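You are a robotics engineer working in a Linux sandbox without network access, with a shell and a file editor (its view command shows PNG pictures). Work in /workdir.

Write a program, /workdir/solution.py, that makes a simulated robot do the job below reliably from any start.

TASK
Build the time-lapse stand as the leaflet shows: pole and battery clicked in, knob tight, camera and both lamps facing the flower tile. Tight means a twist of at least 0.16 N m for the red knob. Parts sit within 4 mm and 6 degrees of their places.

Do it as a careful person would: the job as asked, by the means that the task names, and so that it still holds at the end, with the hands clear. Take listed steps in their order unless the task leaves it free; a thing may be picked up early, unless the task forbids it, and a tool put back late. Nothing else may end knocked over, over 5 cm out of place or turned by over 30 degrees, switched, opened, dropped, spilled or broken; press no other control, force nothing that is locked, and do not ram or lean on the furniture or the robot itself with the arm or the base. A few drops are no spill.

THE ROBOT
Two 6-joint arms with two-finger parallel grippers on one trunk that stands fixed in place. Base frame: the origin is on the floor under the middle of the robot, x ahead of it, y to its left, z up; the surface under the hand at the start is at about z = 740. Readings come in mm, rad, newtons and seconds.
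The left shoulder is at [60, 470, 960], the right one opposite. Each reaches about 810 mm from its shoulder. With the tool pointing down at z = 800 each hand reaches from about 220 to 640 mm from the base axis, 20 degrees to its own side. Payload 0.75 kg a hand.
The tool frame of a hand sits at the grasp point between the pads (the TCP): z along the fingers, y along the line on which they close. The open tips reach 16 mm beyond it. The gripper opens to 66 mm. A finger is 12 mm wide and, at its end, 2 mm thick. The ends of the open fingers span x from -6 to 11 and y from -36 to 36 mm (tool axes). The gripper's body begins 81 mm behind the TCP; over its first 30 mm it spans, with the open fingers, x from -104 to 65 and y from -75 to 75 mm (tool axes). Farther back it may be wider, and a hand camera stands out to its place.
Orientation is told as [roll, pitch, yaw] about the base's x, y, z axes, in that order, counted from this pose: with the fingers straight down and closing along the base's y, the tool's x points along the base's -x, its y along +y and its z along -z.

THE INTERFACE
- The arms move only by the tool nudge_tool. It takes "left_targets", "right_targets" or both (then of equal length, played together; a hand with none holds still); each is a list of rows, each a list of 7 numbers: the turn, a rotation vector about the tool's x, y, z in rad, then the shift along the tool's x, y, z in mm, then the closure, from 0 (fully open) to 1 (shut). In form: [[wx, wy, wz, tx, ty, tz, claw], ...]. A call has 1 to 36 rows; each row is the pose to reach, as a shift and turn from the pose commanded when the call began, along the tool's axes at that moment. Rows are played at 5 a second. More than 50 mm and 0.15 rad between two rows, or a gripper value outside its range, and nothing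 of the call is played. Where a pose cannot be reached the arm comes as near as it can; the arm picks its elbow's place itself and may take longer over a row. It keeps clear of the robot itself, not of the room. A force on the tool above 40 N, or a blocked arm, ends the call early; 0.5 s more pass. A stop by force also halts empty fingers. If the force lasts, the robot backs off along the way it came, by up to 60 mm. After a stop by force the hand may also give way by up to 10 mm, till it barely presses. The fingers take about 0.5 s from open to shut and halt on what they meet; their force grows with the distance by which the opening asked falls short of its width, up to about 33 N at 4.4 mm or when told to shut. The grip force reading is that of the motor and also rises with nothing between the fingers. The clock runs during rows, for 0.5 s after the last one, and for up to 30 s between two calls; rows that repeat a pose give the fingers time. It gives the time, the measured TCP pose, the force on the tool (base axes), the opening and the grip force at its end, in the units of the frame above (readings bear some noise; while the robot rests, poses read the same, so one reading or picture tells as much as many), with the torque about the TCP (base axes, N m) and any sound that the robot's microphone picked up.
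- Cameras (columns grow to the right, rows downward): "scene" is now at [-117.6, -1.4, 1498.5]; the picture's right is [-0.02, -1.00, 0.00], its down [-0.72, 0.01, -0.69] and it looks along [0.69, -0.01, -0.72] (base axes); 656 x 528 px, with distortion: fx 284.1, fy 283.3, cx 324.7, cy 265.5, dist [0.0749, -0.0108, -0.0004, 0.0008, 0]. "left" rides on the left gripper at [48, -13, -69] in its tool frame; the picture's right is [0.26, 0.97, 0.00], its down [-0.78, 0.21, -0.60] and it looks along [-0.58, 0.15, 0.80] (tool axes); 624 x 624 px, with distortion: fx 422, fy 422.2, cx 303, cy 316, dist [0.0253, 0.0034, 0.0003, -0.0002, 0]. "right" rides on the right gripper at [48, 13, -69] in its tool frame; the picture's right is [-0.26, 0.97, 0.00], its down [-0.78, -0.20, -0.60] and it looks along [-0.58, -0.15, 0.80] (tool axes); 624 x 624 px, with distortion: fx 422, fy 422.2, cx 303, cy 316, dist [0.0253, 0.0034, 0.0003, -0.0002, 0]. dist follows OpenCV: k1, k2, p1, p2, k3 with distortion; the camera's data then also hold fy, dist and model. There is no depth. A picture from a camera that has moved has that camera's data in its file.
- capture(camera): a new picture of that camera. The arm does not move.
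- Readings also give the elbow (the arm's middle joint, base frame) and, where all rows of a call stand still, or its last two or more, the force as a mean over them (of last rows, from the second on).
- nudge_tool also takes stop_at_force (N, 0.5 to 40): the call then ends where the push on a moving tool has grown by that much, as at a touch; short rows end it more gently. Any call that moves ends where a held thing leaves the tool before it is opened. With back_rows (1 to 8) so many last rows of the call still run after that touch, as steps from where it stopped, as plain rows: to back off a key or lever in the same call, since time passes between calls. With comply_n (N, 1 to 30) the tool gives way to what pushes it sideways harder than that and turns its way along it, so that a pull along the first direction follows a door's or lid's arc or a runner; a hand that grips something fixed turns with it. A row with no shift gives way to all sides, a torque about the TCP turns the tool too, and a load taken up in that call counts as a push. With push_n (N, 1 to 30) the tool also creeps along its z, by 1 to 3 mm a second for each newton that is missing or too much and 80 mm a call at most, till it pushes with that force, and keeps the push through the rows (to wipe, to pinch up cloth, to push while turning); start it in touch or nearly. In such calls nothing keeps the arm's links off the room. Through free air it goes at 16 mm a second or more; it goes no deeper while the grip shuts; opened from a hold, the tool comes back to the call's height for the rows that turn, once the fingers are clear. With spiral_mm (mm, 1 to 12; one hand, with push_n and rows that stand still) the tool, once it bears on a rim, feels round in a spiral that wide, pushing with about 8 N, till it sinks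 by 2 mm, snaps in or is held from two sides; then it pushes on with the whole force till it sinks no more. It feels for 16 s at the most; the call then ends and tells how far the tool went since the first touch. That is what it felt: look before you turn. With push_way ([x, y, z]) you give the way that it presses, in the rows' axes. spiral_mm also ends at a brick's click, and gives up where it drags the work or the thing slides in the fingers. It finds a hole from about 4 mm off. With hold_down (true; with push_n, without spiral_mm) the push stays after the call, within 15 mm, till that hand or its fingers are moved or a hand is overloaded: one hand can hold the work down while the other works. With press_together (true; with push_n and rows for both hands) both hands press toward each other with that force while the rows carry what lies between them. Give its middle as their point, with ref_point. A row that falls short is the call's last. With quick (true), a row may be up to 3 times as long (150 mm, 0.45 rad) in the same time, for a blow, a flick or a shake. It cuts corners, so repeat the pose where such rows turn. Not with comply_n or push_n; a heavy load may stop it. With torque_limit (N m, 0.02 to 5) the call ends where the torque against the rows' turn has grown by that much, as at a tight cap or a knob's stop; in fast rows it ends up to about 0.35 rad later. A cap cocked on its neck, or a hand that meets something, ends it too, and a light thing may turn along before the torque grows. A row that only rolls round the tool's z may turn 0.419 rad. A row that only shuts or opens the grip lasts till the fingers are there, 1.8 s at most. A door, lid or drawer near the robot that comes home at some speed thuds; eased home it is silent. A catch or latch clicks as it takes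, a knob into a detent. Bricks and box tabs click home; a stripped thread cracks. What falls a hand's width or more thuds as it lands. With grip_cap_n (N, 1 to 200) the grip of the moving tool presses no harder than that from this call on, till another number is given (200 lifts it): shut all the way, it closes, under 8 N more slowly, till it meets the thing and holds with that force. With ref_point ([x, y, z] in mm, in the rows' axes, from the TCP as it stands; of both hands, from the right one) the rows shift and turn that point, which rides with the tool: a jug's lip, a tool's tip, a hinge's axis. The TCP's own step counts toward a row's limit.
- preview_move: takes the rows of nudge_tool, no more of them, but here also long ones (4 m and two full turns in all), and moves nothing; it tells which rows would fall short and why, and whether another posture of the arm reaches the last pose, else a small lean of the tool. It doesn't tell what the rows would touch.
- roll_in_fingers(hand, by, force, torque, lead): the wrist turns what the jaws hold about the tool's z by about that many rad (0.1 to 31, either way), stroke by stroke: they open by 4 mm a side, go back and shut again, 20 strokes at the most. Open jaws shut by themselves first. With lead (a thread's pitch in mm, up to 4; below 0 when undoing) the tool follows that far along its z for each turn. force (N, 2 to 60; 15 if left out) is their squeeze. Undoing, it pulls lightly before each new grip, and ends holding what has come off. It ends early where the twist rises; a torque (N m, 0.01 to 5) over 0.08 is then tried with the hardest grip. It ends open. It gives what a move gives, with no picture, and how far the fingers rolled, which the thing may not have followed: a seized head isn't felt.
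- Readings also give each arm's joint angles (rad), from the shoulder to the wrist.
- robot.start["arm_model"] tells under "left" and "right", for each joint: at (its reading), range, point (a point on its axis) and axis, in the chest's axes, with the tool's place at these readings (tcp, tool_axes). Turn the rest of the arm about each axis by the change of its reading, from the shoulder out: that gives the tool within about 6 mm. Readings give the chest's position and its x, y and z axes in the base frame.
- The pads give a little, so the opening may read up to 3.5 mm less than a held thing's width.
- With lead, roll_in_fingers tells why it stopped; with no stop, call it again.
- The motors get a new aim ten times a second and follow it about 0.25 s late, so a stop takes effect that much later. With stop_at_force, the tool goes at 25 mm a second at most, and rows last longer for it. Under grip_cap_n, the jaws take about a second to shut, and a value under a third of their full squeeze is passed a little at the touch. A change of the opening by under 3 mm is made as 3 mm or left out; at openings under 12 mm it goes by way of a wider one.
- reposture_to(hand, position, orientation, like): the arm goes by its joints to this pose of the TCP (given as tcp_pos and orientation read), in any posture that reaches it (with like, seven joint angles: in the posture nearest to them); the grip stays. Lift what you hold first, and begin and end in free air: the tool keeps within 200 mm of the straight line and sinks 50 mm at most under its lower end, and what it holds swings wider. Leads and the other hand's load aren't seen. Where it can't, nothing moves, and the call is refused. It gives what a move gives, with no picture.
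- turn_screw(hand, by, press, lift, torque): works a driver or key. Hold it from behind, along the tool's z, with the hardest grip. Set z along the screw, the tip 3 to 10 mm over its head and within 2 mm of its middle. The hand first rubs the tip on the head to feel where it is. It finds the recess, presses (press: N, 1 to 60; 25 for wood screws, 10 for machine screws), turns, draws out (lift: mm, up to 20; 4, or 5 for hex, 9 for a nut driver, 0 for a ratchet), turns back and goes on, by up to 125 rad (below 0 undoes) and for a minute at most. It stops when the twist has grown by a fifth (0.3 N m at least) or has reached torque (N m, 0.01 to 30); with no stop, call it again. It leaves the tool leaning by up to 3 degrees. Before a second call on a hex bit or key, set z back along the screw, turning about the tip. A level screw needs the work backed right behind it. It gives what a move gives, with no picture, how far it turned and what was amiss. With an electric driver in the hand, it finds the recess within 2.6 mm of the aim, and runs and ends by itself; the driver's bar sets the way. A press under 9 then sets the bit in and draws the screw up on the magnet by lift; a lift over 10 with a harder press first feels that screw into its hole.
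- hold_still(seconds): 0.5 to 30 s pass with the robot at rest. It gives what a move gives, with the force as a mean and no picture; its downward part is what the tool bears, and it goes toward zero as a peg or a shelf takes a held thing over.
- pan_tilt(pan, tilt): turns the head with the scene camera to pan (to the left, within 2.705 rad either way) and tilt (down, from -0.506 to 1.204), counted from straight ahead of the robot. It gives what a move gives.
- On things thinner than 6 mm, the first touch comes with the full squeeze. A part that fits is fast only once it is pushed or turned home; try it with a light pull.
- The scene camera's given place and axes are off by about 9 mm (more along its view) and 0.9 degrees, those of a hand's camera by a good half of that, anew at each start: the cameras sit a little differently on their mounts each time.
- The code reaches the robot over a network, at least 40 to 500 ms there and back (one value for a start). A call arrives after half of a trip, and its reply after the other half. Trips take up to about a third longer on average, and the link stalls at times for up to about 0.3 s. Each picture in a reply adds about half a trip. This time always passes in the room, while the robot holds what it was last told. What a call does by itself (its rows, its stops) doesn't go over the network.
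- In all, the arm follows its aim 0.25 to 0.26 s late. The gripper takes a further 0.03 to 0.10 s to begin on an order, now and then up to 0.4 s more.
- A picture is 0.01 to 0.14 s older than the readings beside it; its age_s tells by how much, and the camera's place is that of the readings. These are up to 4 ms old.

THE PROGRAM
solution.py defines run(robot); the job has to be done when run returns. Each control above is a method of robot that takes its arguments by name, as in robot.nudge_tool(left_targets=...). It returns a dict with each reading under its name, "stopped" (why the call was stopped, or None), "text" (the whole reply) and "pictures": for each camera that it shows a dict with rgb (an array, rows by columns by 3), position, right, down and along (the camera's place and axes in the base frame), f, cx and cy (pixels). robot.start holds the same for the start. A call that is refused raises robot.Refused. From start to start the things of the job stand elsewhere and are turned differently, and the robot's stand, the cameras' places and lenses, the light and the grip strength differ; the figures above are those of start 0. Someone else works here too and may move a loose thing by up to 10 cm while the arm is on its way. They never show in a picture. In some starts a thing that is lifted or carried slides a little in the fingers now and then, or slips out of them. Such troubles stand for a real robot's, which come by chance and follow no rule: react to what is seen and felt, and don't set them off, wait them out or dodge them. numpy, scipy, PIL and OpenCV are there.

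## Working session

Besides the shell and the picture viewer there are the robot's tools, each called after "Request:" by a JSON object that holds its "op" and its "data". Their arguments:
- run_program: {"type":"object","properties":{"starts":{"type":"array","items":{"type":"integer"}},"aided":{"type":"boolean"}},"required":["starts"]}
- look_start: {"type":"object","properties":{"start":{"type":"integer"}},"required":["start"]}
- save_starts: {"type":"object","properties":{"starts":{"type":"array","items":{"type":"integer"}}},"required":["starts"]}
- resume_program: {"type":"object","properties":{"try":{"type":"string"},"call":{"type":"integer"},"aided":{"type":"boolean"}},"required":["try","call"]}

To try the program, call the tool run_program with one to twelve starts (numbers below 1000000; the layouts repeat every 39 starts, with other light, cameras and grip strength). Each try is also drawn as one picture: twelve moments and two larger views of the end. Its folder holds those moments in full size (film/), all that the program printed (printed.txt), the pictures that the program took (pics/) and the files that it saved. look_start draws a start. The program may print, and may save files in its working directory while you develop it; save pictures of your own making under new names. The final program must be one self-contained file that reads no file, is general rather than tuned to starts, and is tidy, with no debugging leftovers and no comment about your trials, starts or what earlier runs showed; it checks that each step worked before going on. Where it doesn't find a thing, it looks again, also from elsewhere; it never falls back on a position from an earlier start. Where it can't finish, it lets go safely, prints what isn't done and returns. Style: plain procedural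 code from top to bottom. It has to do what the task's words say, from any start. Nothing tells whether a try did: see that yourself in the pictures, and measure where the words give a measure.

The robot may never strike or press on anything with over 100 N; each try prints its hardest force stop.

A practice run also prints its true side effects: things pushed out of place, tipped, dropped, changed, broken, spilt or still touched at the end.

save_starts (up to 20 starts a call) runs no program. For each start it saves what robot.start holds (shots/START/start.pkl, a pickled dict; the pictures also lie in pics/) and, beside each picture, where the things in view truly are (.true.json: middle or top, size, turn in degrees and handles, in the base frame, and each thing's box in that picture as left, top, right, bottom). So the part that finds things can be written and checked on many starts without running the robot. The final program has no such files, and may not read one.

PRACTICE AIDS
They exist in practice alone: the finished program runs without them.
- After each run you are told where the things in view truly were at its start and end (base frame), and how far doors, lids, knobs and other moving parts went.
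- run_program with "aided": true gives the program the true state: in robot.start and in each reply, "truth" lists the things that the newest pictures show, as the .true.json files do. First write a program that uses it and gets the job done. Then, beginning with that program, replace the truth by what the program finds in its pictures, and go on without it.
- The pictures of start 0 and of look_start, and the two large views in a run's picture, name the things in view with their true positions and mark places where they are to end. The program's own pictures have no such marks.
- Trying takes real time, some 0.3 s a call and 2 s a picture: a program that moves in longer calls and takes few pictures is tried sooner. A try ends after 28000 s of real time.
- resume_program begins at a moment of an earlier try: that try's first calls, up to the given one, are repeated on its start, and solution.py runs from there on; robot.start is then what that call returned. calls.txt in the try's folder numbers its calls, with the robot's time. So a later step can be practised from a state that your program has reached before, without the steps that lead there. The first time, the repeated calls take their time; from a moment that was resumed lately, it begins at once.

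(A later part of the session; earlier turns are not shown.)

```bash
cd /workdir && cat dev/wrap.py; cat src/50_vision.py
```

```text
"""development wrapper: call counter, checkpoints, truth diagnostics"""
import sys,pickle,os,time,glob,json; sys.path.insert(0,'/workdir/dev')
import sol
from sol import *
np.set_printoptions(precision=2,suppress=True,linewidth=180)
NAMES={'stand base':'base','flower tile':'tile','camera boom':'boom','counterweight':'weight','little camera':'camera','little lamp':'lamp','orange battery':'battery','square pole':'pole','red knob':'knob','pole and lamp board':'lamp board','boom and camera board':'boom board','camera stand leaflet':'leaflet'}
T0=time.time()
LOG=open('log.txt','a')
def log(*a): print('[%d]'%job.robot.n,*a,file=LOG,flush=True)
class Proxy:
    def __init__(s,r,n=0): s.r,s.n,s.start,s.Refused,s.truth=r,n,r.start,r.Refused,None
    def trace(s,*values):
        out=[]; thing=None
        if values[0]=='CHECKPOINT': return checkpoint(str(s.n))
        for v in values:
            if isinstance(v,Record) and hasattr(v,'shape'): thing=v; v=where(v)
            elif isinstance(v,list) and v and isinstance(v[0],Record): v=show(v,thing)
            elif isinstance(v,float): v=round(v,2)
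            out.append(fmt(v))
        log(*out)
    def __getattr__(s,k):
        def f(**a):
            out=getattr(s.r,k)(**a); s.n+=1
            if out.get('truth'): s.truth=out['truth']
            if k!='capture':
                extra=[l for l in out['text'].split('\n') if not l.split(':')[0].split(' ')[0].split('_')[0] in('left','right','time','chest','head','stops','') ]
                if extra or out.get('stopped'): log('   ',k,{x:y for x,y in a.items() if 'targets' not in x and x not in('push_way','position','orientation','like','hand')},'|',' / '.join(extra).replace('the commanded pose is now the measured one','').replace('tool went since the first touch','went')[:300])
            return out
        return f
def checkpoint(tag):
    d={k:v for k,v in vars(job).items() if k not in('robot','reading')}
    pickle.dump((job.robot.n,d),open('ck_%s.pkl'%tag,'wb')); log('checkpoint',tag,'cpu',int(time.process_time()),'wall',int(time.time()-T0),'sim',int(job.reading['time']))
def restore(robot,path):
    n,d=pickle.load(open(path,'rb')); vars(job).update(d)
    for t in job.things: t.shape=SHAPES['base with pole' if t.name=='base' and any(vars(p).get('done') for p in job.things if p.name=='pole') else t.name]; vars(t).setdefault('failures',[]); vars(t).setdefault('moves',0); vars(t).setdefault('least_room',0.8); vars(t).setdefault('done',False); vars(t).setdefault('last',np.array([470.,0,740]))
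    for a in job.arms: vars(a).setdefault('trim',np.zeros(6))
    job.catch=None
    for t in job.things: vars(t).setdefault('clicked',t.done and t.name in CATCHES)
    if robot is not None:
        job.robot=Proxy(robot,n)
        if 'left_tcp_pos' in robot.start: note(robot.start)
def begin(robot):
    job.robot, job.reading, job.random, job.things = Proxy(robot), robot.start, np.random.default_rng(0), []
    job.floor, job.back, job.catch = 925, 610, None
    job.centre, job.width = 0, 590
    job.arms = [make_arm('left',1), make_arm('right',-1)]
def go(robot,ck=None):
    import traceback
    try:
        if ck: restore(robot,ck); sol.finish(lambda:None)
        else: sol.run(Proxy(robot))
    except Exception: log('CRASH',traceback.format_exc()); raise
    log('END')
def where(t):
    return '%s %s yaw %.0f tilt %.0f'%(t.name,middle(t).round(),np.degrees(heading(t.pose)),np.degrees(tilt(t.pose))) if t.pose is not None else t.name+' NONE'
def deg(x): return np.r_[np.degrees(x[:3]),x[3:]].round(1)
def state(arm,goal,tag):
    P=tool_pose(arm)@arm.grip
    log(tag,'off',deg(untwist(inv(goal)@P)),'F',arm.force,'w',arm.opening)
def fmt(v):
    if isinstance(v,float): return round(v,2)
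    if isinstance(v,tuple): return ' '.join(str(fmt(x)) for x in v)
    if isinstance(v,np.ndarray): return deg(v) if v.shape==(6,) and np.abs(v[:3]).max()<1.6 else v.round(1)
    return v
def show(moves,t):
    g=grasps_of(t); o=[]; M=t.pose
    for m in moves:
        G=g.poses[m.grasp]; a=180-np.degrees(tilt(M@G)); M=m.place.pose; b=180-np.degrees(tilt(M@G))
        o.append('%s w%d z%d %d>%d to %s%s'%(m.arm.name[0],g.widths[m.grasp],G[2,3],a,b,M[:2,3].round(),'S' if m.place.holder else ''))
    return '; '.join(o)
import threading
def watchdog(seconds):
    def bite():
        import faulthandler; print('WATCHDOG',file=LOG,flush=True); faulthandler.dump_traceback(LOG); os._exit(3)
    global DOG
    if DOG: DOG.cancel()
    DOG=threading.Timer(seconds,bite); DOG.daemon=True; DOG.start()
DOG=None; watchdog(4200)
# ---------------------------------------------------------------- measuring in pictures

def make_view(arm, picture):
    """A picture without lens distortion, with what the arm was doing when it was taken."""
    K = np.array([[picture['f'], 0, picture['cx']], [0, picture['fy'], picture['cy']], [0, 0, 1]])
    maps = cv2.initUndistortRectifyMap(K, np.array(picture['dist']), None, K, picture['rgb'].shape[1::-1], cv2.CV_32F)
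    image = cv2.remap(picture['rgb'].astype(np.float32), *maps, cv2.INTER_LINEAR, borderMode=cv2.BORDER_REPLICATE)
    view = Record(arm=arm, K=K, image=cv2.GaussianBlur(image, (0, 0), 0.5), opening=arm.opening, maps={},
                  q=joints_for(arm, camera_pose(picture) @ inv(arm.camera)))
    locate_view(view)
    return view


def locate_view(view):
    """Places the view by the arm's readings. Its slack is the covariance of that place, as a twist about pivot."""
    view.pose = tool_pose(view.arm, view.q) @ view.arm.mount
    view.pivot, view.slack = view.pose[:3, 3], np.diag(np.repeat(view.arm.doubt, 3) ** 2)


def snapshot(arm):
    view = make_view(arm, job.robot.capture(camera=arm.name)['pictures'][arm.name])
    arm.q = view.q
    return view


def project(view, C):
    """Pixels of points in the camera's frame."""
    return C[..., :2] / np.maximum(C[..., 2:], 1.0) * np.diag(view.K)[:2] + view.K[:2, 2]


def in_picture(view, pixels, border=4):
    return ((pixels > border) & (pixels < np.array(view.image.shape[1::-1]) - border - 1)).all(-1)


def sample(image, pixels):
    flat = pixels.astype(np.float32).reshape(len(pixels), -1, 2)
    values = [cv2.remap(image, part, None, cv2.INTER_LINEAR, borderMode=cv2.BORDER_REPLICATE)
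              for part in np.split(flat, range(30000, len(flat), 30000))]
    return np.concatenate(values).reshape(pixels.shape[:-1] + image.shape[2:])


def blockers(view, ignore):
    """The shapes that may hide something in this view, with their poses in the camera's frame."""
    return [(finger_shape(view.opening), inv(view.arm.mount))] + [
        (t.shape, inv(view.pose) @ t.pose) for t in job.things if t.pose is not None and t not in ignore]


def unhidden(C, shapes):
    """Which points in the camera's frame none of the shapes hides."""
    seen = np.ones(len(C), bool)
    for shape, M in shapes:
        middle, reach = apply(M, shape.middle), norm(shape.half)
        near = seen & (norm(np.cross(unit(C), middle)) < reach) & (norm(C) > norm(middle) - reach)
        if near.any():
            seen[near] = ~hidden(shape, inv(M)[:3, 3], apply(inv(M), C[near] - 4 * unit(C[near])), 0.7)
    return seen


def visible_edges(shape, M, view, shapes):
    """Points, directions and weights of the edges of a shape that show when it is at M in the camera's frame."""
    eye = inv(M)[:3, 3]
    ray = unit(eye - shape.points)
    front1, front2 = (shape.n1 * ray).sum(1) > 0, (shape.n2 * ray).sum(1) > 0
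    outline = front1 != front2
    out, side = unit(shape.n1 + shape.n2), unit(np.cross(shape.along, ray))
    side *= np.sign((side * out).sum(1))[:, None]
    P = shape.points + shape.radius[:, None] * np.where(outline[:, None], side, out)
    C = apply(M, P)
    shown = front1 & front2 & ~shape.smooth | outline & ~shape.hollow
    i = np.flatnonzero(shown & (C[:, 2] > 15) & in_picture(view, project(view, C))
                       & (np.abs((ray * shape.along).sum(1)) < 0.97))
    i = i[~hidden(shape, eye, P[i] + (0.25 + 0.45 * shape.radius[i, None]) * out[i])]
    i = i[unhidden(C[i], shapes)]
    weights = np.where(outline, 1, np.where(shape.radius > 1.1, 0.1, 0.6)) * np.where(shape.hollow, 0.3, 1)
    return P[i], shape.along[i], weights[i]


def edge_candidates(view, pixels, along, reach):
    """Offsets and strengths of the picture's edges across each pixel, and the directions across."""
    across = along[:, ::-1] * [1, -1]
    offsets = np.arange(-reach - 1, reach + 1.01, 0.5)
    profile = sample(view.image, pixels[:, None, None] + offsets[:, None, None] * across[:, None, None]
                     + np.array([[-1.5], [0], [1.5]]) * along[:, None, None]).mean(2)
    step = np.sqrt(((profile[:, 4:] - profile[:, :-4]) ** 2).mean(2))
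    before, here, after = step[:, :-2], step[:, 1:-1], step[:, 2:]
    fine = np.clip(0.25 * (before - after) / np.minimum(before - 2 * here + after, -1e-6), -0.5, 0.5)
    step = step * 8 / np.sqrt((profile[:, 4:] + profile[:, :-4]).mean(2) / 2 + 8)
    size = step[:, 1:-1]
    strength = size ** 2 / (size ** 2 + 25) * np.sqrt(size / np.maximum(step.max(1, keepdims=True), 1e-6))
    return offsets[3:-3] + fine, strength * ((here >= before) & (here > after)), across


def slack_at(view, centre, size):
    """The view's slack as a twist about centre. Blur makes a thing of this size seem nearer or farther, too."""
    offset = centre - view.pivot
    A = np.eye(6)
    A[3:, :3] = np.cross(np.eye(3), offset).T
    deeper = np.r_[0, 0, 0, offset] * norm(offset) / (1.3 * view.K[0, 0] * size) * (view.slack[0, 0] > 1e-8)
    return A @ view.slack @ A.T + np.outer(deeper, deeper)


def fit(shape, start, views, spread, ignore=(), blurs=(5, 3, 2, 1.2, 0.8), shapes=None):
    """Moves a shape from the pose start till its edges lie on those in the views.

    spread is how far it may be off, as a turn and a shift along the room's axes. Each view may be off by its slack.
    Gives the pose, the share of edges that were found (score), and for each view the pose that suits it best.
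    """
    centre = apply(start, shape.middle)
    prior = np.diag(1 / np.array(spread, float) ** 2)
    x = np.zeros(6)
    parts = [Record(view=v, x=np.zeros(6), shapes=blockers(v, ignore) if shapes is None else shapes, score=0.0,
                    tie=np.linalg.inv(slack_at(v, centre, norm(shape.half)))) for v in views]
    for width in blurs:
        for p in parts:
            p.blur = width * np.clip(240 / norm(centre - p.view.pivot), 1, 2.2)
            M = twist(p.x, centre) @ start
            local = inv(p.view.pose) @ M
            P, along, p.weights = visible_edges(shape, local, p.view, p.shapes)
            p.information = np.zeros((6, 6))
            if len(P) < 8:
                p.weights = p.weights[:0]
                continue
            C = apply(local, P)
            pixels = project(p.view, C)
            along = unit(project(p.view, apply(local, P + 0.3 * along)) - pixels)
            p.offsets, p.strength, across = edge_candidates(p.view, pixels, along, int(2.5 * p.blur + 1.5))
            push = p.view.K[0, 0] / C[:, 2:] * np.c_[across, -(across * C[:, :2]).sum(1) / C[:, 2]]
            push = push @ p.view.pose[:3, :3].T
            p.J = np.c_[np.cross(apply(M, P) - apply(M, shape.middle), push), push]
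            p.offsets += (p.J @ p.x)[:, None]
        used = [p for p in parts if len(p.weights)]
        for _ in range(4):
            A, b = prior.copy(), np.zeros(6)
            for p in used:
                match = p.strength * np.exp(-0.5 * ((p.offsets - (p.J @ p.x)[:, None]) / p.blur) ** 2)
                total = match.sum(1)
                weights = 0.3 / p.blur ** 2 * p.weights * total / (total + 0.15)
                p.information = p.J.T @ (weights[:, None] * p.J)
                p.pull = p.J.T @ (weights * (match * p.offsets).sum(1) / (total + 1e-9))
                p.covariance = np.linalg.inv(p.information + p.tie)
                p.score = p.weights @ np.minimum(1.5 * match.max(1), 1) / p.weights.sum()
                A += p.tie @ p.covariance @ p.information
                b += p.tie @ p.covariance @ p.pull
            x = np.linalg.solve(A, b)
            for p in parts:
                p.x = p.covariance @ (p.pull + p.tie @ x) if len(p.weights) else x
    for p in parts:
        p.pose, p.amount = twist(p.x, centre) @ start, p.weights.sum()
    amount = sum(p.amount for p in parts)
    return Record(pose=twist(x, centre) @ start, covariance=np.linalg.inv(A), parts=parts, amount=amount,
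                  centre=centre + x[3:], score=sum(p.score * p.amount for p in parts) / (amount + 1e-9))


def edge_map(view, blur):
    """For twelve directions, how near each pixel is to an edge of that direction."""
    if blur not in view.maps:
        image = cv2.GaussianBlur(np.sqrt(view.image + 8) * 16, (0, 0), 0.8)
        gx, gy = cv2.Sobel(image, cv2.CV_32F, 1, 0) / 4, cv2.Sobel(image, cv2.CV_32F, 0, 1) / 4
        xx, xy, yy = (gx * gx).mean(2), (gx * gy).mean(2), (gy * gy).mean(2)
        angle, strength = 0.5 * np.arctan2(2 * xy, xx - yy), (xx + yy) / (xx + yy + 25)
        disc = cv2.getStructuringElement(cv2.MORPH_ELLIPSE, (2 * blur + 1, 2 * blur + 1))
        layers = [cv2.GaussianBlur(cv2.dilate(strength * np.cos(angle - k * np.pi / 12) ** 16, disc), (0, 0),
                                   blur / 2 + 0.3) for k in range(12)]
        view.maps[blur] = np.array([layer - 0.7 * cv2.blur(layer, (41, 41)) for layer in layers], np.float16)
    return view.maps[blur]


def edge_match(view, P, along, poses, blur=4):
    """How well edge points lie on the picture's edges at each of many poses in the camera's frame."""
    pixels = project(view, apply(poses, P))
    way = project(view, apply(poses, P + along)) - pixels
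    layer = np.round(np.arctan2(way[..., 0], -way[..., 1]) * 12 / np.pi).astype(int) % 12
    inside = in_picture(view, pixels, 0)
    u, v = np.moveaxis(np.round(pixels).astype(int), -1, 0) * inside
    return (edge_map(view, blur)[layer, v, u] * inside).mean(-1, dtype=float)


def sharp_edges(shape, M, view, shapes, count=120):
    P, along, weights = visible_edges(shape, M, view, shapes)
    chosen = some(np.flatnonzero(weights > 0.4), count)
    return P[chosen], along[chosen]


def find_mount(arm, views):
    """Measures how the camera sits on the hand, from the edges of the open fingers."""
    shape, start = finger_shape(OPEN), inv(arm.camera)
    fixed = [changed(v, pose=EYE, pivot=np.zeros(3), slack=1e-9 * np.eye(6)) for v in views]
    poses = shift(grid(*[np.arange(-12, 12.1, 1.5)] * 2, np.arange(-21, 22, 3))) @ start
    match = sum(edge_match(v, *sharp_edges(shape, start, v, []), poses) for v in views)
    fits = [fit(shape, poses[i], fixed, [0.002] * 3 + [6] * 3, shapes=[]) for i in np.argsort(-match)[:3]]
    arm.mount = inv(max(fits, key=lambda f: f.score).pose)


def viewpoints(arm, target, distance, lowest=0.8):
    """Joint readings from which the camera has the target in plain sight, and the directions in which it looks."""
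    count = 900
    around, spin = job.random.uniform(-np.pi, np.pi, (2, count))
    down = np.arcsin(job.random.uniform(np.sin(lowest), 1, count))
    cameras = (shift(target) @ turn(Z, around) @ turn(Y, np.pi / 2 + down) @ turn(Z, spin)
               @ shift(-distance * Z) @ turn(X, -0.19))
    tools = cameras @ inv(arm.mount)
    q, margin = solve(arm, tools)
    keep = np.flatnonzero((margin > 0.06) & (tools[:, 2, 2] < -0.3) & (np.abs(q[:, 3]) < 1.7) & (q[:, 4] > 0.4))
    for thing in job.things:
        if thing.pose is not None and outside(thing.shape, apply(inv(thing.pose), target)) > 12:
            local = inv(thing.pose)
            keep = keep[~hidden(thing.shape, apply(local, target), apply(local, cameras[keep, :3, 3]), 6)]
    keep = keep[clearance(arm, q[keep], arm.opening, [arm.held], load_points(arm)) > 22]
    return q[keep], unit(target - cameras[keep, :3, 3])
```

```bash
cd /workdir && cat src/60_finding.py
```

```text
# ---------------------------------------------------------------- finding things by colour and shape

# Against the table's colour: log(red / green), log(blue / green), their spreads, least and most log brightness.
COLOURS = np.array([(0.05, 0.0, 0.11, 0.11, -5, -0.45), (0.07, -0.04, 0.04, 0.06, -0.45, 2),
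                    (0.74, -0.72, 0.2, 0.35, -2, 2), (1.15, -0.1, 0.4, 0.2, -3, 2), (-0.17, -0.13, 0.07, 0.08, -2, 0.3),
                    (0.06, -0.07, 0.13, 0.13, 0.2, 2), (0.25, -0.34, 0.1, 0.14, -1.1, 1),
                    (0.08, -0.05, 0.045, 0.06, -0.1, 2), (0, 0, 0.04, 0.05, -0.6, 0.5)], np.float32)
CELL = 3.0
CORNER = np.array([150, -620, TABLE])
CELLS = (415, 230)
LEVELS = np.r_[0:48:4, 48:190:9]
# The ways in which a thing may lie, as turns from upright.
FLAT = [EYE]
RESTS = {
    'base': FLAT, 'lamp board': FLAT, 'boom board': FLAT, 'leaflet': FLAT,
    'battery': [EYE, turn(X, np.pi / 2), turn(Y, np.pi / 2)],
    'tile': [EYE, turn(X, np.pi / 2)],
    'lamp': [EYE, turn(X, 1.43), turn(X, -np.pi / 2), turn(Y, 1.4), turn(Y, -1.4)],
    'pole': [EYE, turn(X, np.pi / 2)],
    'boom': [EYE, turn(X, 2.95), turn(Y, np.pi / 2), turn(Y, -np.pi / 2)],
    'knob': [EYE, turn(X, np.pi), turn(X, np.pi / 2), turn(X, 0.92)],
    'camera': [EYE, turn(X, np.pi), turn(X, np.pi / 2), turn(X, 0.6), turn(Y, 0.45), turn(Y, np.pi / 2)],
    'weight': [EYE, turn(X, np.pi / 2)],
}


def named(name):
    return next(thing for thing in job.things if thing.name == name)


def chroma(view):
    logs = np.log(cv2.blur(view.image, (3, 3)) + 2)
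    return np.dstack([logs[..., 0] - logs[..., 1], logs[..., 2] - logs[..., 1], logs[..., 1]])


def learn_table_colour(arm, views):
    """The table's colour in this arm's camera: the commonest greyish colour on the table's plane."""
    P = np.c_[grid(np.arange(330, 620, 6), np.arange(-560, 560, 6)), [TABLE] * 49 * 187]
    seen = []
    for view in views:
        C = apply(inv(view.pose), P)
        pixels = project(view, C)
        seen.append(sample(chroma(view), pixels[in_picture(view, pixels) & unhidden(C, blockers(view, ())[:1])]))
    seen = np.concatenate(seen)
    seen = seen[norm(seen[:, :2] - [-0.05, 0.03]) < 0.16]
    arm.table_colour = np.median(seen[seen[:, 2] > np.percentile(seen[:, 2], 85) - 0.4], 0)


def tints(view):
    """The view's colours against that of the table."""
    if 'tints' not in view.maps:
        c = chroma(view) - view.arm.table_colour
        table = c[..., 2][(norm(c[..., :2]) < 0.035) & (np.abs(c[..., 2]) < 0.45)]
        c[..., 2] -= np.median(table) if len(table) > 8000 else 0
        view.maps['tints'] = c.astype(np.float16)
    return view.maps['tints'].astype(np.float32)


def likeness(c, colour):
    a, b, spread_a, spread_b, low, high = np.moveaxis(COLOURS[colour], -1, 0)
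    off = ((c[..., 0] - a) / spread_a) ** 2 + ((c[..., 1] - b) / spread_b) ** 2
    return np.clip(np.minimum(c[..., 2] - low, high - c[..., 2]) / 0.2 + 0.5, 0, 1) / (1 + off * off)


def skin_score(thing, result):
    """How well the surface of a fitted thing has its colours. A part of no colour must not have the main one."""
    shape, values = thing.shape, [[0.0]]
    for part in result.parts:
        local = inv(part.view.pose) @ part.pose
        eye, C = inv(local)[:3, 3], apply(local, shape.skin)
        pixels = project(part.view, C)
        seen = ((shape.skin_normals * unit(eye - shape.skin)).sum(1) > 0.3) & in_picture(part.view, pixels)
        seen &= ~hidden(shape, eye, shape.skin + 0.3 * shape.skin_normals) & unhidden(C, part.shapes)
        if seen.any():
            plain = shape.skin_colours[seen] == NONE
            colours = np.where(plain, shape.colour, shape.skin_colours[seen])
            like = likeness(sample(tints(part.view), pixels[seen]), colours)
            values.append(np.where(plain, 0.7 - 0.7 * like, like))
    return np.concatenate(values).mean()


def silhouette(view, solids):
    """The pixels that solids cover, each given with its pose in the camera's frame."""
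    mask = np.zeros(view.image.shape[:2], np.uint8)
    for solid, M in solids:
        C = apply(M, solid.rings.reshape(-1, 3))
        if C[:, 2].max() > 5:
            pixels = np.clip(project(view, np.c_[C[:, :2], np.maximum(C[:, 2], 5)]), -5000, 5000)
            cv2.fillConvexPoly(mask, cv2.convexHull(pixels.round().astype(np.int32)), 1)
    return cv2.dilate(mask, np.ones((5, 5), np.uint8))


def evidence(views, colour, ignore):
    """For each cell of the space over the table, how many of the views that see it show this colour there.

    What a known thing of that colour explains counts against it.
    """
    sums = np.zeros((len(LEVELS), *CELLS, 2), np.float32)
    for view in views:
        shapes = blockers(view, ignore)
        clear = 1 - silhouette(view, [(s, shapes[0][1]) for s in shapes[0][0].solids])
        known = silhouette(view, [(s, M) for shape, M in shapes[1:] for s in shape.solids
                                  if s.colour == colour or colour in (METAL, WHITE) and shape.colour in (WHITE, PAPER)])
        like = likeness(tints(view), colour)
        both = np.dstack([like * clear * (1 - known), clear * (1 - 0.6 * known)]).astype(np.float32)
        to_camera = inv(view.pose)[:3]
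        for k, height in enumerate(LEVELS):
            H = view.K @ np.c_[to_camera[:, :2] * CELL, to_camera @ np.r_[CORNER + height * Z, 1]]
            layer = cv2.warpPerspective(both, H, CELLS[::-1], flags=cv2.INTER_LINEAR | cv2.WARP_INVERSE_MAP)
            layer[H[2, 0] * np.arange(CELLS[1]) + H[2, 1] * np.arange(CELLS[0])[:, None] + H[2, 2] < 40] = 0
            sums[k] += layer
    return sums[..., 0] / (sums[..., 1] + 0.25), sums[..., 1]


def look_up(volume, P):
    column, row = np.moveaxis(np.round((P[..., :2] - CORNER[:2]) / CELL).astype(int), -1, 0)
    layer = np.searchsorted((LEVELS[1:] + LEVELS[:-1]) / 2, P[..., 2] - TABLE)
    return volume[layer, row.clip(0, CELLS[0] - 1), column.clip(0, CELLS[1] - 1)]


def surface_height(P, ignore=()):
    """The height of the table, board or base top under each point."""
    height = np.full(P.shape[:-1], TABLE)
    for thing in job.things:
        if thing.pose is not None and thing.name in ('base', 'lamp board', 'boom board') and thing not in ignore:
            inside = (np.abs(apply(inv(thing.pose), np.c_[P[..., :2], height]))[:, :2] < thing.shape.half[:2]).all(1)
            height[inside] = TABLE + (20 if thing.name == 'base' else 6)
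    return height


def resting(shape, rest):
    """The pose of a shape that lies on z = 0 in this way, with its middle over the origin."""
    M = rest @ shift(-shape.middle)
    return shift(-apply(M, shape.corners)[:, 2].min() * Z) @ M


def surround(shape, M):
    """Points beside a shape at M, level with its inside, in its own frame."""
    P = apply(M, np.concatenate([P for _, P in shape.filling]))
    around = (P[:, None] + apply(turn(Z, np.arange(8) * np.pi / 4), 13 * X)).reshape(-1, 3)
    gap = np.min([outside(shape, apply(inv(M), around + up * Z)) for up in (-12, 0, 12)], 0)
    return apply(inv(M), some(around[gap > 4], 50))


def colour_score(shape, volumes, M, ring):
    inside = sum(look_up(volumes[c], apply(M, P)).sum(-1) for c, P in shape.filling)
    inside = inside / sum(len(P) for _, P in shape.filling)
    return inside - 0.6 * look_up(volumes[shape.colour], apply(M, ring)).mean(-1)


def guesses(thing, volumes, near, reach):
    """The poses at which the thing's colours are best found, a few for each way of lying."""
    shape, size = thing.shape, norm(thing.shape.half[:2])
    step = np.clip(size / 11, 4, 12)
    places = grid(np.arange(220, 830, step), np.arange(-560, 560, step), [0])
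    places = places[norm(places[:, :2] - near[:2]) < reach]
    places[:, 2] = surface_height(places, [thing])
    for other in job.things:
        if other.name == 'leaflet' and other.pose is not None and other is not thing:
            places = places[(np.abs(apply(inv(other.pose), places))[:, :2] > other.shape.half[:2]).any(1)]
    found = []
    for rest in RESTS[thing.name]:
        M = resting(shape, rest)
        ring = surround(shape, M)
        core = apply(M, dict(shape.filling)[shape.colour]).mean(0)
        like = look_up(volumes[shape.colour], places + core[2] * Z)
        likely = places[np.argsort(-like)[:min(700, (like > 0.25).sum())]]
        if not len(likely):
            continue
        angles = np.arange(0, 2 * np.pi, np.pi / 15)
        poses = (shift(likely)[:, None] @ turn(Z, angles) @ shift(-core * [1, 1, 0]) @ M).reshape(-1, 4, 4)
        scores = np.concatenate([colour_score(shape, volumes, part, ring) for part in np.array_split(poses, 8)])
        for _ in range(4):
            best = poses[scores.argmax()]
            centre = apply(best, shape.middle)
            scores[(norm(apply(poses, shape.middle) - centre) < 0.4 * size)
                   & (np.abs(rotvec(poses @ inv(best))[:, 2]) < 0.7)] = -1
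            for spread in (1.0, 0.5):
                steps = job.random.normal(size=(150, 6)) * [0, 0, 0.1, step, step, 2] * spread
                tries = twist(steps, centre) @ best
                values = colour_score(shape, volumes, tries, ring)
                best = tries[values.argmax()]
            found.append((values.max(), best))
    return sorted(found, key=lambda g: -g[0])


def best_views(thing, M, views, count):
    """The views that show the most of a thing at M from the nearest."""
    P = apply(M, some(thing.shape.points, 40))

    def worth(view):
        C = apply(inv(view.pose), P)
        seen = in_picture(view, project(view, C)) & (C[:, 2] > 20) & unhidden(C, blockers(view, [thing]))
        return seen.mean() ** 2 / norm(C).mean()
    return sorted(views, key=worth, reverse=True)[:count]


def slid(thing, M, views, reach, swing):
    """M, slid by up to reach and turned by up to swing on the table till its edges match best."""
    for step, span, angle in ((8, reach, swing), (3, 10, 0.05)):
        edges = [(v, sharp_edges(thing.shape, inv(v.pose) @ M, v, blockers(v, [thing])[:step < 8], 80)) for v in views]
        places = np.arange(-span, span + 1, step)
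        moves = grid([0], [0], np.arange(-angle, angle + 1e-6, step / 190), places, places, [0])
        poses = twist(moves, apply(M, thing.shape.middle)) @ M
        match = [sum(len(e[0]) * edge_match(v, *e, inv(v.pose) @ part) for v, e in edges if len(e[0]))
                 + np.zeros(len(part)) for part in np.array_split(poses, len(poses) // 3000 + 1)]
        M = poses[np.concatenate(match).argmax()]
    return M


def spun(thing, centre, views):
    """For each way of lying, the pose near centre at which the edges match best."""
    floor = np.r_[centre[:2], surface_height(centre[None], [thing])]
    moves = shift(grid(*[np.arange(-24, 25, 3)] * 2, [0]))
    for rest in RESTS[thing.name]:
        found = []
        for angle in np.arange(0, 2 * np.pi, np.pi / 14):
            M = shift(floor) @ turn(Z, angle) @ resting(thing.shape, rest)
            edges = [(v, sharp_edges(thing.shape, inv(v.pose) @ M, v, blockers(v, [thing])[:1], 60)) for v in views]
            match = sum(edge_match(v, *e, inv(v.pose) @ moves @ M) for v, e in edges if len(e[0]) > 20)
            found.append((np.max(match), moves[np.argmax(match)] @ M))
        yield from [M for _, M in sorted(found, key=lambda f: -f[0])[:2]]


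def search(thing, views, near=np.zeros(3), reach=2000):
    """Looks for a thing in the views. Gives the best fit, with its quality between 0 and 1, or None."""
    shape, large = thing.shape, RESTS[thing.name] is FLAT
    volumes = {c: evidence(views, c, [thing])[0] for c, _ in shape.filling}
    found = guesses(thing, volumes, near, reach)
    top = max([0.1] + [value for value, _ in found])
    starts = [M for value, M in found[:12] if value > 0.45 * top]
    if thing.name == 'leaflet':
        starts = [on_table(740, y, -np.pi / 2) for y in (-160, 0, 160)]
    elif large:
        starts = [M @ turn(Z, k * np.pi / 2) for M in starts[:1] for k in range(4)]

    def examine(M):
        chosen = best_views(thing, M, views, 4)
        if large:
            M = slid(thing, M, chosen, *((100, 0.5) if thing.name == 'leaflet' else (56, 0.34)))
        spread = [0.004, 0.004, 0.15, 12, 12, 1] if large else [0.25] * 3 + [8] * 3
        result = fit(shape, M, chosen, spread, [thing], (7, 5, 3, 2, 1.2, 1))
        result.colour = max(0.0, colour_score(shape, volumes, result.pose, surround(shape, result.pose)))
        sunk = TABLE - apply(result.pose, shape.corners)[:, 2].min()
        shown = min(1.0, result.amount / (0.12 * len(shape.points) * len(chosen)))
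        result.skin = skin_score(thing, result)
        result.quality = (result.score * (shown * (result.skin + 0.05)) ** 0.5 * (0.7 if sunk > 7 else 1)
                          * ((result.colour + 0.05) / (top + 0.05)) ** 0.25)
        return result

    if thing.name == 'pole' and named('lamp board').pose is not None:
        best = examine(named('lamp board').pose @ shift([-45, 70, 6]))
        if best.score > 0.55 and tilt(best.pose) < 0.1:
            return best
    best = max(map(examine, starts), key=lambda f: f.quality, default=None)
    if best is not None and best.score < 0.82 and not large:
        more = spun(thing, best.centre, best_views(thing, best.pose, views, 3))
        best = max([best, *map(examine, more)], key=lambda f: f.quality)
    return best


def lights_side(battery, views):
    """Turns the battery's pose so that its lights are on top. Tells whether the views show which side that is."""
    patch = np.c_[grid(np.arange(-21, 22, 1.5), np.arange(-7.5, 8, 1.5)), [36] * 29 * 11]
    flipped = battery.pose @ shift(36 * Z) @ turn(X, np.pi)
    votes = [0.0]
    for sign, M in ((1, battery.pose), (-1, flipped)):
        for view in views:
            local = inv(view.pose) @ M
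            C = apply(local, patch)
            facing = -local[:3, 2] @ unit(C.mean(0))
            seen = in_picture(view, project(view, C)) & unhidden(C, blockers(view, [battery]))
            if facing > 0.35 and seen.all():
                red = sample(tints(view), project(view, C))[:, 0]
                lights = np.abs(patch[:, :2]).max(1) < 15
                dip = np.median(red) - np.percentile(red[lights & (np.abs(patch[:, 1]) < 5)], 8)
                votes.append(sign * facing * 300 / norm(C.mean(0)) * np.clip((dip - 0.17) / 0.12, -1, 2))
    if sum(votes) < 0:
        battery.pose = flipped
    return abs(sum(votes)) > 0.6
```

View /workdir/runs/065_start1021/film.png

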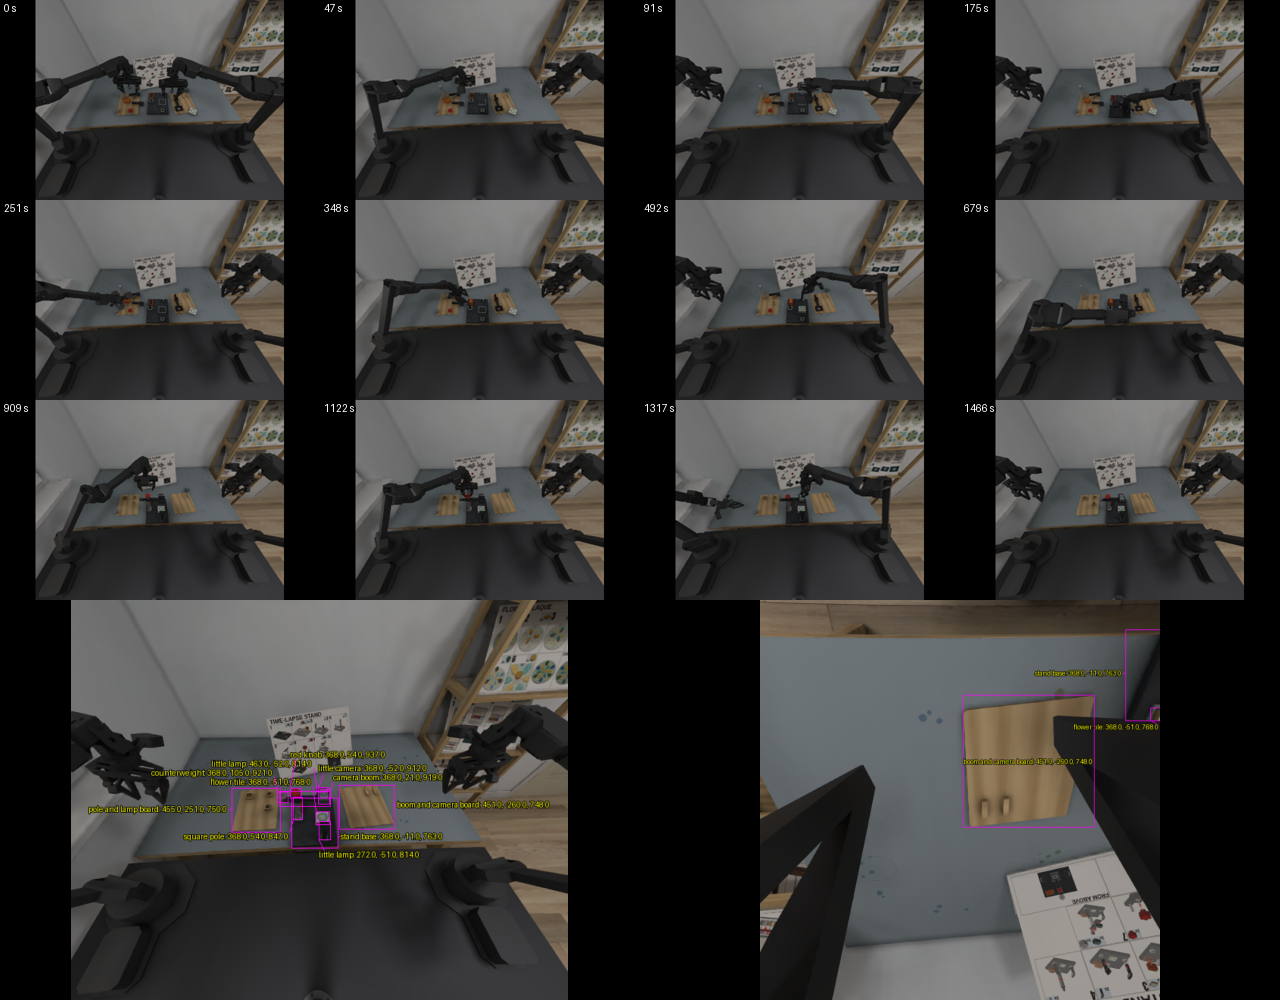

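```bash
cd /workdir && cat src/40_paths.py src/90_steps.py; tail -40 runs/065_start1021/calls.txt | tr '\n' ';'
```

```text
# ---------------------------------------------------------------- free space

HAND_BODY = np.r_[
    np.c_[grid([-22, 22], np.linspace(-75, 75, 9), [-82, -108]), [4] * 36],
    np.c_[grid([-102, -80, -60, -40], [-23, 0, 23], [-92, -135]), [4] * 24],
    np.c_[grid([-15, 15], [-20, 0, 20], [-78]), [3] * 6],
    [[0, 0, z, 38] for z in (-130, -165, -200)]]
HAND_CAMERA = np.c_[grid([43, 64], [-14, 0, 14], [-61, -84]), [3] * 12]
FINGER_SKIN = np.array([(-0.5 - 22.3 * u + a * (10 + 35 * u), 5.9 * u + b * (1.6 + 22.4 * u), 15.8 - 64.4 * u, 2 * u)
                        for u in (0, 0.08, 0.17, 0.28, 0.42, 0.6, 0.8, 1) for a in (0, 0.5, 1) for b in (0, 1)]
                       + [(x, y, -64, 2) for x in (-26, 27) for y in (6, 33)])


def hand_balls(arm, opening):
    """Balls (x, y, z, radius) that cover the hand, in the tool's frame."""
    finger = FINGER_SKIN + [0, opening / 2, 0, 0]
    return np.r_[finger, finger * [1, -1, 1, 1], HAND_BODY, HAND_CAMERA - [0, 13 * arm.side, 0, 0]]


def limb_points(arm, q, tools):
    """Points along the forearm and the outer half of the upper arm."""
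    elbow, wrist = chain(arm, q)[0], apply(tools, -HAND * Z)
    return np.stack([wrist + u * (elbow - wrist) for u in (0.2, 0.35, 0.5, 0.67, 0.83, 1)]
                    + [elbow + u * (arm.shoulder - elbow) for u in (0.25, 0.5)], -2)


def room_left(P, radii, ignore=(), each=False):
    """For each set of balls, or each ball, the least distance to the table, the room and the known things."""
    x, y, z = np.moveaxis(P, -1, 0)
    free = np.minimum.reduce([z - job.floor, np.maximum(x - 185, z - 845), np.maximum(job.back - x, z - 1030),
                              job.width - np.abs(y - job.centre), 860 - x]) - radii
    radii = np.broadcast_to(radii, free.shape)
    for thing in job.things:
        if thing.pose is None or thing in ignore:
            continue
        near = z - radii < apply(thing.pose, thing.shape.corners)[:, 2].max() + 30
        local = apply(inv(thing.pose), P[near])
        gap = norm(np.maximum(np.abs(local - thing.shape.middle) - thing.shape.half, 0))
        close = gap - radii[near] < 30
        gap[close] = np.maximum(outside(thing.shape, local[close]), np.where(gap[close] > 0, gap[close], -99))
        free[near] = np.minimum(free[near], gap - radii[near])
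    return np.minimum(free if each else free.min(-1), 30)


def clearance(arm, q, opening, ignore=(), load=None):
    """How far the arm, and the points of a load in the tool's frame, keep from everything at each of the joints q."""
    tools, balls = tool_pose(arm, q), hand_balls(arm, opening)
    if load is not None:
        balls = np.r_[balls, np.c_[load, np.zeros(len(load))]]
    hand, limbs = apply(tools, balls[:, :3]), limb_points(arm, q, tools)
    P, radii = np.concatenate([hand, limbs], 1), np.r_[balls[:, 3], [42] * limbs.shape[1]]
    free = room_left(P, radii, ignore)
    plain = balls[:, 3] < 10
    own = norm(hand[:, plain, None] - limbs[:, None, 1:3]).min((1, 2)) - 32
    stand = np.maximum(norm(hand[..., :2] - arm.shoulder[:2]) - 110, hand[..., 2] - 1030).min(1)
    return np.minimum.reduce([free, 2 * own, stand])


def apart(arm, q, other):
    """The distance between this arm at each of the joints q and the other arm where it stands."""
    def balls(a, joints):
        tools = tool_pose(a, joints)
        hand = np.array([[0, 0, -15.0], [0, 45, -80], [0, -45, -80], [-65, 0, -115], [30, 0, -85], [0, 0, -170]])
        return np.concatenate([apply(tools, hand), limb_points(a, joints, tools)], -2)
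    return norm(balls(arm, q)[:, :, None] - balls(other, other.q)).min((1, 2)) - 110


def other_arm(arm):
    return job.arms[arm is job.arms[0]]


def load_points(arm):
    if arm.held is None:
        return None
    return apply(arm.grip, np.r_[some(arm.held.shape.points, 70), some(arm.held.shape.corners, 24)])


def free_at(arm, q):
    """The clearance of the arm as it is, with what it holds, at each of the joints q."""
    return np.minimum(clearance(arm, q, arm.opening, [arm.held], load_points(arm)), apart(arm, q, other_arm(arm)))


def raised(arm, q):
    """Postures above q that can serve as way points."""
    M = tool_pose(arm, q)
    inward = unit((arm.shoulder - M[:3, 3]) * [1, 1, 0])
    moves = [up * Z + back * inward for up, back in ((40, 0), (90, 0), (90, 50), (160, 30), (230, 90))]
    above, margin = solve(arm, shift(moves + [-70 * M[:3, 2]]) @ M)
    return [q] + list(above[margin > -0.02])


def route(arm, goal):
    """A short way through joint readings to the goal that keeps clear of everything."""
    ends = np.array([arm.q, goal])
    end_points, end_room = tool_pose(arm, ends)[:, :3, 3], free_at(arm, ends)
    weights = np.array([450, 450, 350, 130, 180, 110])
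    known = {}

    def spare(a, b):
        key = tuple(np.r_[a, b])
        if key not in known:
            q = np.linspace(a, b, int(norm((b - a) * weights) / 14) + 2)
            from_ends = norm(tool_pose(arm, q)[:, None, :3, 3] - end_points)
            known[key] = (free_at(arm, q) - np.minimum((end_room + 0.25 * from_ends).min(1), 28)).min()
        return known[key]

    high = np.r_[(arm.q[0] + goal[0]) / 2, arm.rest[1:5], goal[5]]
    ways = [[arm.q, a] + via + [b, goal] for a in raised(arm, arm.q) for b in raised(arm, goal)
            for via in ([], [high], [arm.rest])]
    best, most = None, -12
    for way in sorted(ways, key=lambda w: norm(np.diff(w, axis=0) * weights).sum()):
        least = 0
        for a, b in zip(way, way[1:]):
            if least > most:
                least = min(least, spare(a, b))
        if least > most:
            best, most = way, least
        if most > -2:
            break
    if best is None:
        raise Trouble('no free way for the %s arm' % arm.name)
    return [b for a, b in zip(best, best[1:]) if np.abs(b - a).max() > 1e-9] or [goal]


def travel(arm, goal):
    """Takes the arm through free air to these joint readings."""
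    other = other_arm(arm)
    if apart(arm, np.linspace(arm.q, goal, 12), other).min() < 40 and np.abs(other.q - other.rest).max() > 0.1:
        park(other)
    way = route(arm, goal)
    arm.goal, arm.trim = tool_pose(arm, goal), np.zeros(6)
    stopped = play(arm, way, 28 if arm.held else 40, start=arm.q)
    trace('travel', arm.name, ((arm.q - arm.aim) * 1e3).round().tolist(), arm.way.tolist(), (tool_pose(arm) - arm.goal)[:3, 3])
    if stopped:
        arm.goal = tool_pose(arm)
        raise Trouble('the %s arm was stopped on its way: %s' % (arm.name, stopped))


def park(arm):
    if np.abs(arm.q - arm.rest).max() > 0.1:
        arm.goal = tool_pose(arm, arm.rest)
        play(arm, route(arm, arm.rest), 40, start=arm.q)




# ---------------------------------------------------------------- the leaflet's steps

ORDER = ['battery', 'tile', 'lamp', 'pole', 'boom', 'knob', 'camera', 'weight']


def loose_parts():
    return [t for t in job.things if t.name in PARTS and t.pose is not None and t.seat is None and not t.done]


def aside(thing, avoid):
    """The cost and the moves of putting a thing down somewhere clear of these solids."""
    return plan_moves(thing, free_places(thing, 120, avoid))


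def set_aside(thing, avoid):
    inspect(thing)
    moves = aside(thing, avoid)[1]
    if not moves:
        raise Trouble('the %s cannot be moved aside' % thing.name)
    make_move(thing, moves[0])


def next_move(thing):
    """The next thing to move, and how: the thing itself, or a part that is in its way.

    If no single part is to blame, the fingers may come a little nearer to other things the next time.
    """
    goals = seats_of(thing)
    for _ in range(3):
        stops = stops_of(thing)
        cost, moves = plan_moves(thing, goals, stops)
        if moves:
            break
    best = (cost, thing, moves)
    trace('plan', thing, cost, moves)
    if cost > 7 + 3.5 * len(moves):
        margin = [(box(0, 0, 130, 130, 0, 1, NONE)[0], shift(p)) for p in (middle(thing), goals[0].pose[:3, 3])]
        for other in loose_parts():
            distance = min(norm(middle(other) - M[:3, 3]) for _, M in margin)
            if other is not thing and distance < 110 + norm(other.shape.half):
                clearing, moves = aside(other, margin)
                cost = clearing + min(plan_moves(thing, goals, stops, [other])[0], 60 + distance / 5)
                trace('  or move', other, cost, moves)
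                best = min(best, (cost, other, moves), key=lambda option: option[0])
    if best[0] > 60:
        thing.least_room = max(thing.least_room - 0.7, -2)
    if best[0] >= NEVER:
        raise Trouble('no hand can bring the %s to its place' % thing.name)
    return best[1], best[2][0]


def report(trouble):
    print('A step failed and is made good: %s.' % trouble)
    trace('TROUBLE', trouble)


def recover():
    """After a failure: empties both hands and brings them into free air."""
    for arm in job.arms:
        for _ in range(4):
            try:
                drop_off(arm)
                break
            except Trouble as trouble:
                report(trouble)
        if arm.held is not None:
            push_down(arm, 2, 5)
            relax(arm, afresh=True)
            let_go(arm)


def check_lights(battery, views):
    for _ in range(4):
        if lights_side(battery, views):
            break
        views.append(look(free_arm(middle(battery)), middle(battery), 200, views, 0.6))
    trace('lights', _, battery)


def click_home(thing):
    """Takes a part that sits in its socket anew, with other grasps, and presses it till it clicks."""
    place = seat_at(thing)
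    for _ in range(3):
        for move in [] if thing.clicked else plan_moves(thing, [place])[1]:
            thing.failures.append((move.arm, move.grasp))
            close_on(move.arm, thing, move.grasp)
            press(move.arm, thing)
            let_go(move.arm)
            thing.pose = place.holder.pose @ place.local
    if not thing.clicked:
        print('The %s sits in its socket, but no click was heard.' % thing.name)


def in_place(thing):
    """Looks at a part and tells whether it sits in its place. A knob that is up on the stud is never pulled off."""
    if thing.name == 'knob' and thing.seat is not None:
        inspect(root_of(thing))
        thing.seat = None
    views = inspect(thing)
    if thing.name == 'knob':
        thing.seat = named('boom') if thing.pose[2, 3] > TABLE + 150 else None
        return thing.seat is not None
    if thing.name == 'battery' and not thing.clicked:
        check_lights(thing, views)
    place = seat_at(thing)
    return place is not None and sits_in(thing, place, views)


def build_in(thing):
    """Brings a part to its place, in as many moves as that takes."""
    job.catch = thing if thing.name in CATCHES else None
    for _ in range(30):
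        trace('CHECKPOINT')
        moved = move = None
        try:
            if not in_place(thing):
                moved, move = next_move(thing)
                if moved is not thing:
                    inspect(moved)
                if not make_move(moved, move) or seat_at(thing) is None:
                    continue
            move = None
            if thing.name == 'knob':
                screw_down(thing)
            if thing.name in CATCHES:
                click_home(thing)
            thing.done = True
            return
        except Trouble as trouble:
            report(trouble)
            if move is not None:
                moved.failures.append((move.arm, move.grasp))
            recover()
    raise Trouble('the %s is not in its place' % thing.name)
692 1392.5 s nudge_tool;693 1393.5 s nudge_tool;694 1394.7 s nudge_tool;695 1396.6 s nudge_tool;696 1397.9 s nudge_tool;697 1399.4 s nudge_tool;698 1399.9 s capture;699 1401.9 s nudge_tool;700 1402.2 s capture;701 1405.7 s nudge_tool;702 1405.9 s capture;703 1409.0 s nudge_tool;704 1409.3 s capture;705 1412.3 s nudge_tool;706 1412.5 s capture;707 1417.0 s nudge_tool;708 1417.2 s capture;709 1422.8 s nudge_tool;710 1423.0 s capture;711 1427.0 s nudge_tool;712 1427.3 s capture;713 1429.4 s nudge_tool;714 1429.6 s capture;715 1435.1 s nudge_tool;716 1437.5 s nudge_tool;717 1437.7 s capture;718 1439.6 s nudge_tool;719 1439.9 s capture;720 1443.2 s nudge_tool;721 1443.5 s capture;722 1447.1 s nudge_tool;723 1447.3 s capture;724 1450.3 s nudge_tool;725 1450.5 s capture;726 1454.7 s nudge_tool;727 1454.9 s capture;728 1457.8 s nudge_tool;729 1458.0 s capture;730 1462.0 s nudge_tool;731 1465.9 s nudge_tool;
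```

```bash
cd /workdir && cat dev/pics.py; python dev/pics.py 065_start1021 5 300 698 700 702 704 706 708 710 712 714 717 719 721 723 725 727 729
```

```text
import sys,glob,cv2,numpy as np,os
# usage: pics.py run cols size call...   (hand pictures, turned upright)
r=sorted(glob.glob('/workdir/runs/'+sys.argv[1]+'*'))[-1]; fs=sorted(glob.glob(r+'/pics/*.png'),key=lambda f:int(os.path.basename(f).split('_')[0])); cols,size=int(sys.argv[2]),int(sys.argv[3])
caps=[int(l.split()[0]) for l in open(r+'/calls.txt') if 'capture' in l]; fs=fs[::-1]; N=dict(zip(fs,caps[::-1])); fs=fs[::-1]; num=lambda f:N.get(f,0); sel=[]
for i in sys.argv[4:]:
    a,b=map(int,i.split(':')) if ':' in i else (int(i),int(i))
    sel+=[f for f in fs if a<=num(f)<=b] or [f for f in fs if num(f)<=b][-1:]
ims=[]
for f in sel:
    im=cv2.imread(f); im=im if 'scene' in f else im[::-1,::-1]
    im=cv2.resize((255*(im/230.).clip(0,1)**0.7).astype(np.uint8),(size,size),interpolation=cv2.INTER_AREA); cv2.putText(im,'%d %s'%(num(f),f.split('_')[-1][:-4]),(3,13),0,.45,(0,255,255)); ims.append(im)
while len(ims)%cols: ims.append(0*ims[0])
cv2.imwrite('/tmp/a.png',np.vstack([np.hstack(ims[i:i+cols]) for i in range(0,len(ims),cols)]))
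```

```bash
cd /workdir && cat src/66_tracking.py; sed -n 1,200p src/20_shapes.py | grep -n -i -A8 "weight\|SEATS" | head -80
```

```text
# ---------------------------------------------------------------- keeping track of things

def root_of(thing):
    return thing if thing.seat is None else root_of(thing.seat)


def riders(thing):
    """All that is built on a thing."""
    return [t for other in job.things if other.seat is thing for t in [other] + riders(other)]


def remeasure(thing, views, spread=(0.06, 3.0)):
    """Like measure, but where the fit is poor it also starts from places round about."""
    was, best = thing.pose, measure(thing, views, spread)
    for angle in LOBES:
        if best is not None and best.score > 0.83:
            break
        thing.pose = shift(7 * level(angle)) @ was
        result = measure(thing, views, spread)
        if result is not None and (best is None or result.score > best.score + 0.02):
            best = result
    thing.pose = was
    return best


def refresh(views, besides):
    """Corrects the poses of the loose things that these views show."""
    for thing in job.things:
        if thing.pose is not None and thing.seat is None and thing not in besides and thing.name != 'leaflet':
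            result = measure(thing, views, (0.04, 2.0))
            if result is not None and result.score > 0.75 and result.amount > 0.12 * len(thing.shape.points):
                place_at(thing, result.pose)


def find(thing):
    """Searches for a thing: round its last place, then from ever more places over the table."""
    built = [(t, inv(thing.pose) @ t.pose) for t in riders(thing)]
    was, thing.last = thing.pose, thing.last if thing.pose is None else middle(thing)
    others = sorted(grid([380, 600], [0, 280, -280]), key=lambda spot: norm(spot - thing.last[:2]))
    for t in [thing] + [t for t, _ in built]:
        t.pose = None
    views = []
    try:
        for spot in [thing.last[:2], *others]:
            target = np.r_[spot, TABLE + 15]
            views = views[-6:] + look_round(free_arm(target), target, 430 if built else 340, 3)
            result = search(thing, views, target, 230)
            if result is None or result.score < 0.5:
                continue
            thing.pose = result.pose
            close = look_round(free_arm(result.centre), result.centre, 400 if built else 230, 2)
            result = best_fit(thing, close + views[-3:], close)
            if result is not None:
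                thing.pose = result.pose
                refresh(close, [thing])
                return close
            thing.pose = None
        raise Trouble('the %s is not to be seen' % thing.name)
    finally:
        if thing.pose is None and thing.name == 'base':
            thing.pose = was
        for t, local in built:
            t.pose = None if thing.pose is None else thing.pose @ local


def best_fit(thing, views, close):
    """The fit of a thing in close views; where it is poor, the best one that a search near by gives."""
    best = measure(thing, close)
    if (best is None or best.score < 0.82) and not riders(thing):
        was, result = thing.pose, search(thing, views, middle(thing), 70)
        if result is not None:
            thing.pose = result.pose
            result = measure(thing, close)
            thing.pose = was
        if result is not None and (best is None or result.score > best.score + 0.03):
            best = result
    return best


def inspect(thing):
    """Looks closely at a thing and at what lies round it, or searches for it. Gives the views."""
    if thing.pose is not None:
        large = RESTS[thing.name] is FLAT
        views = look_round(free_arm(middle(thing)), middle(thing), 330 if large else 220, 2)
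        result = remeasure(thing, views) if large else best_fit(thing, views, views)
        if result is not None:
            place_at(thing, result.pose)
            refresh(views, [thing])
            return views
    return find(thing)
145:    'weight': make_shape(
146-        cylinder(0, 0, 19, 0, 20, METAL, sides=32) + cylinder(0, 0, 4.6, 19.99, 20, METAL, sides=12, solid=False), 2),
147-}
148-FINGER_SHAPES = {}
149-
150-
151-def finger_shape(opening):
152-    """Both fingers in the tool's frame."""
153-    half = round(opening * 2) / 4
```

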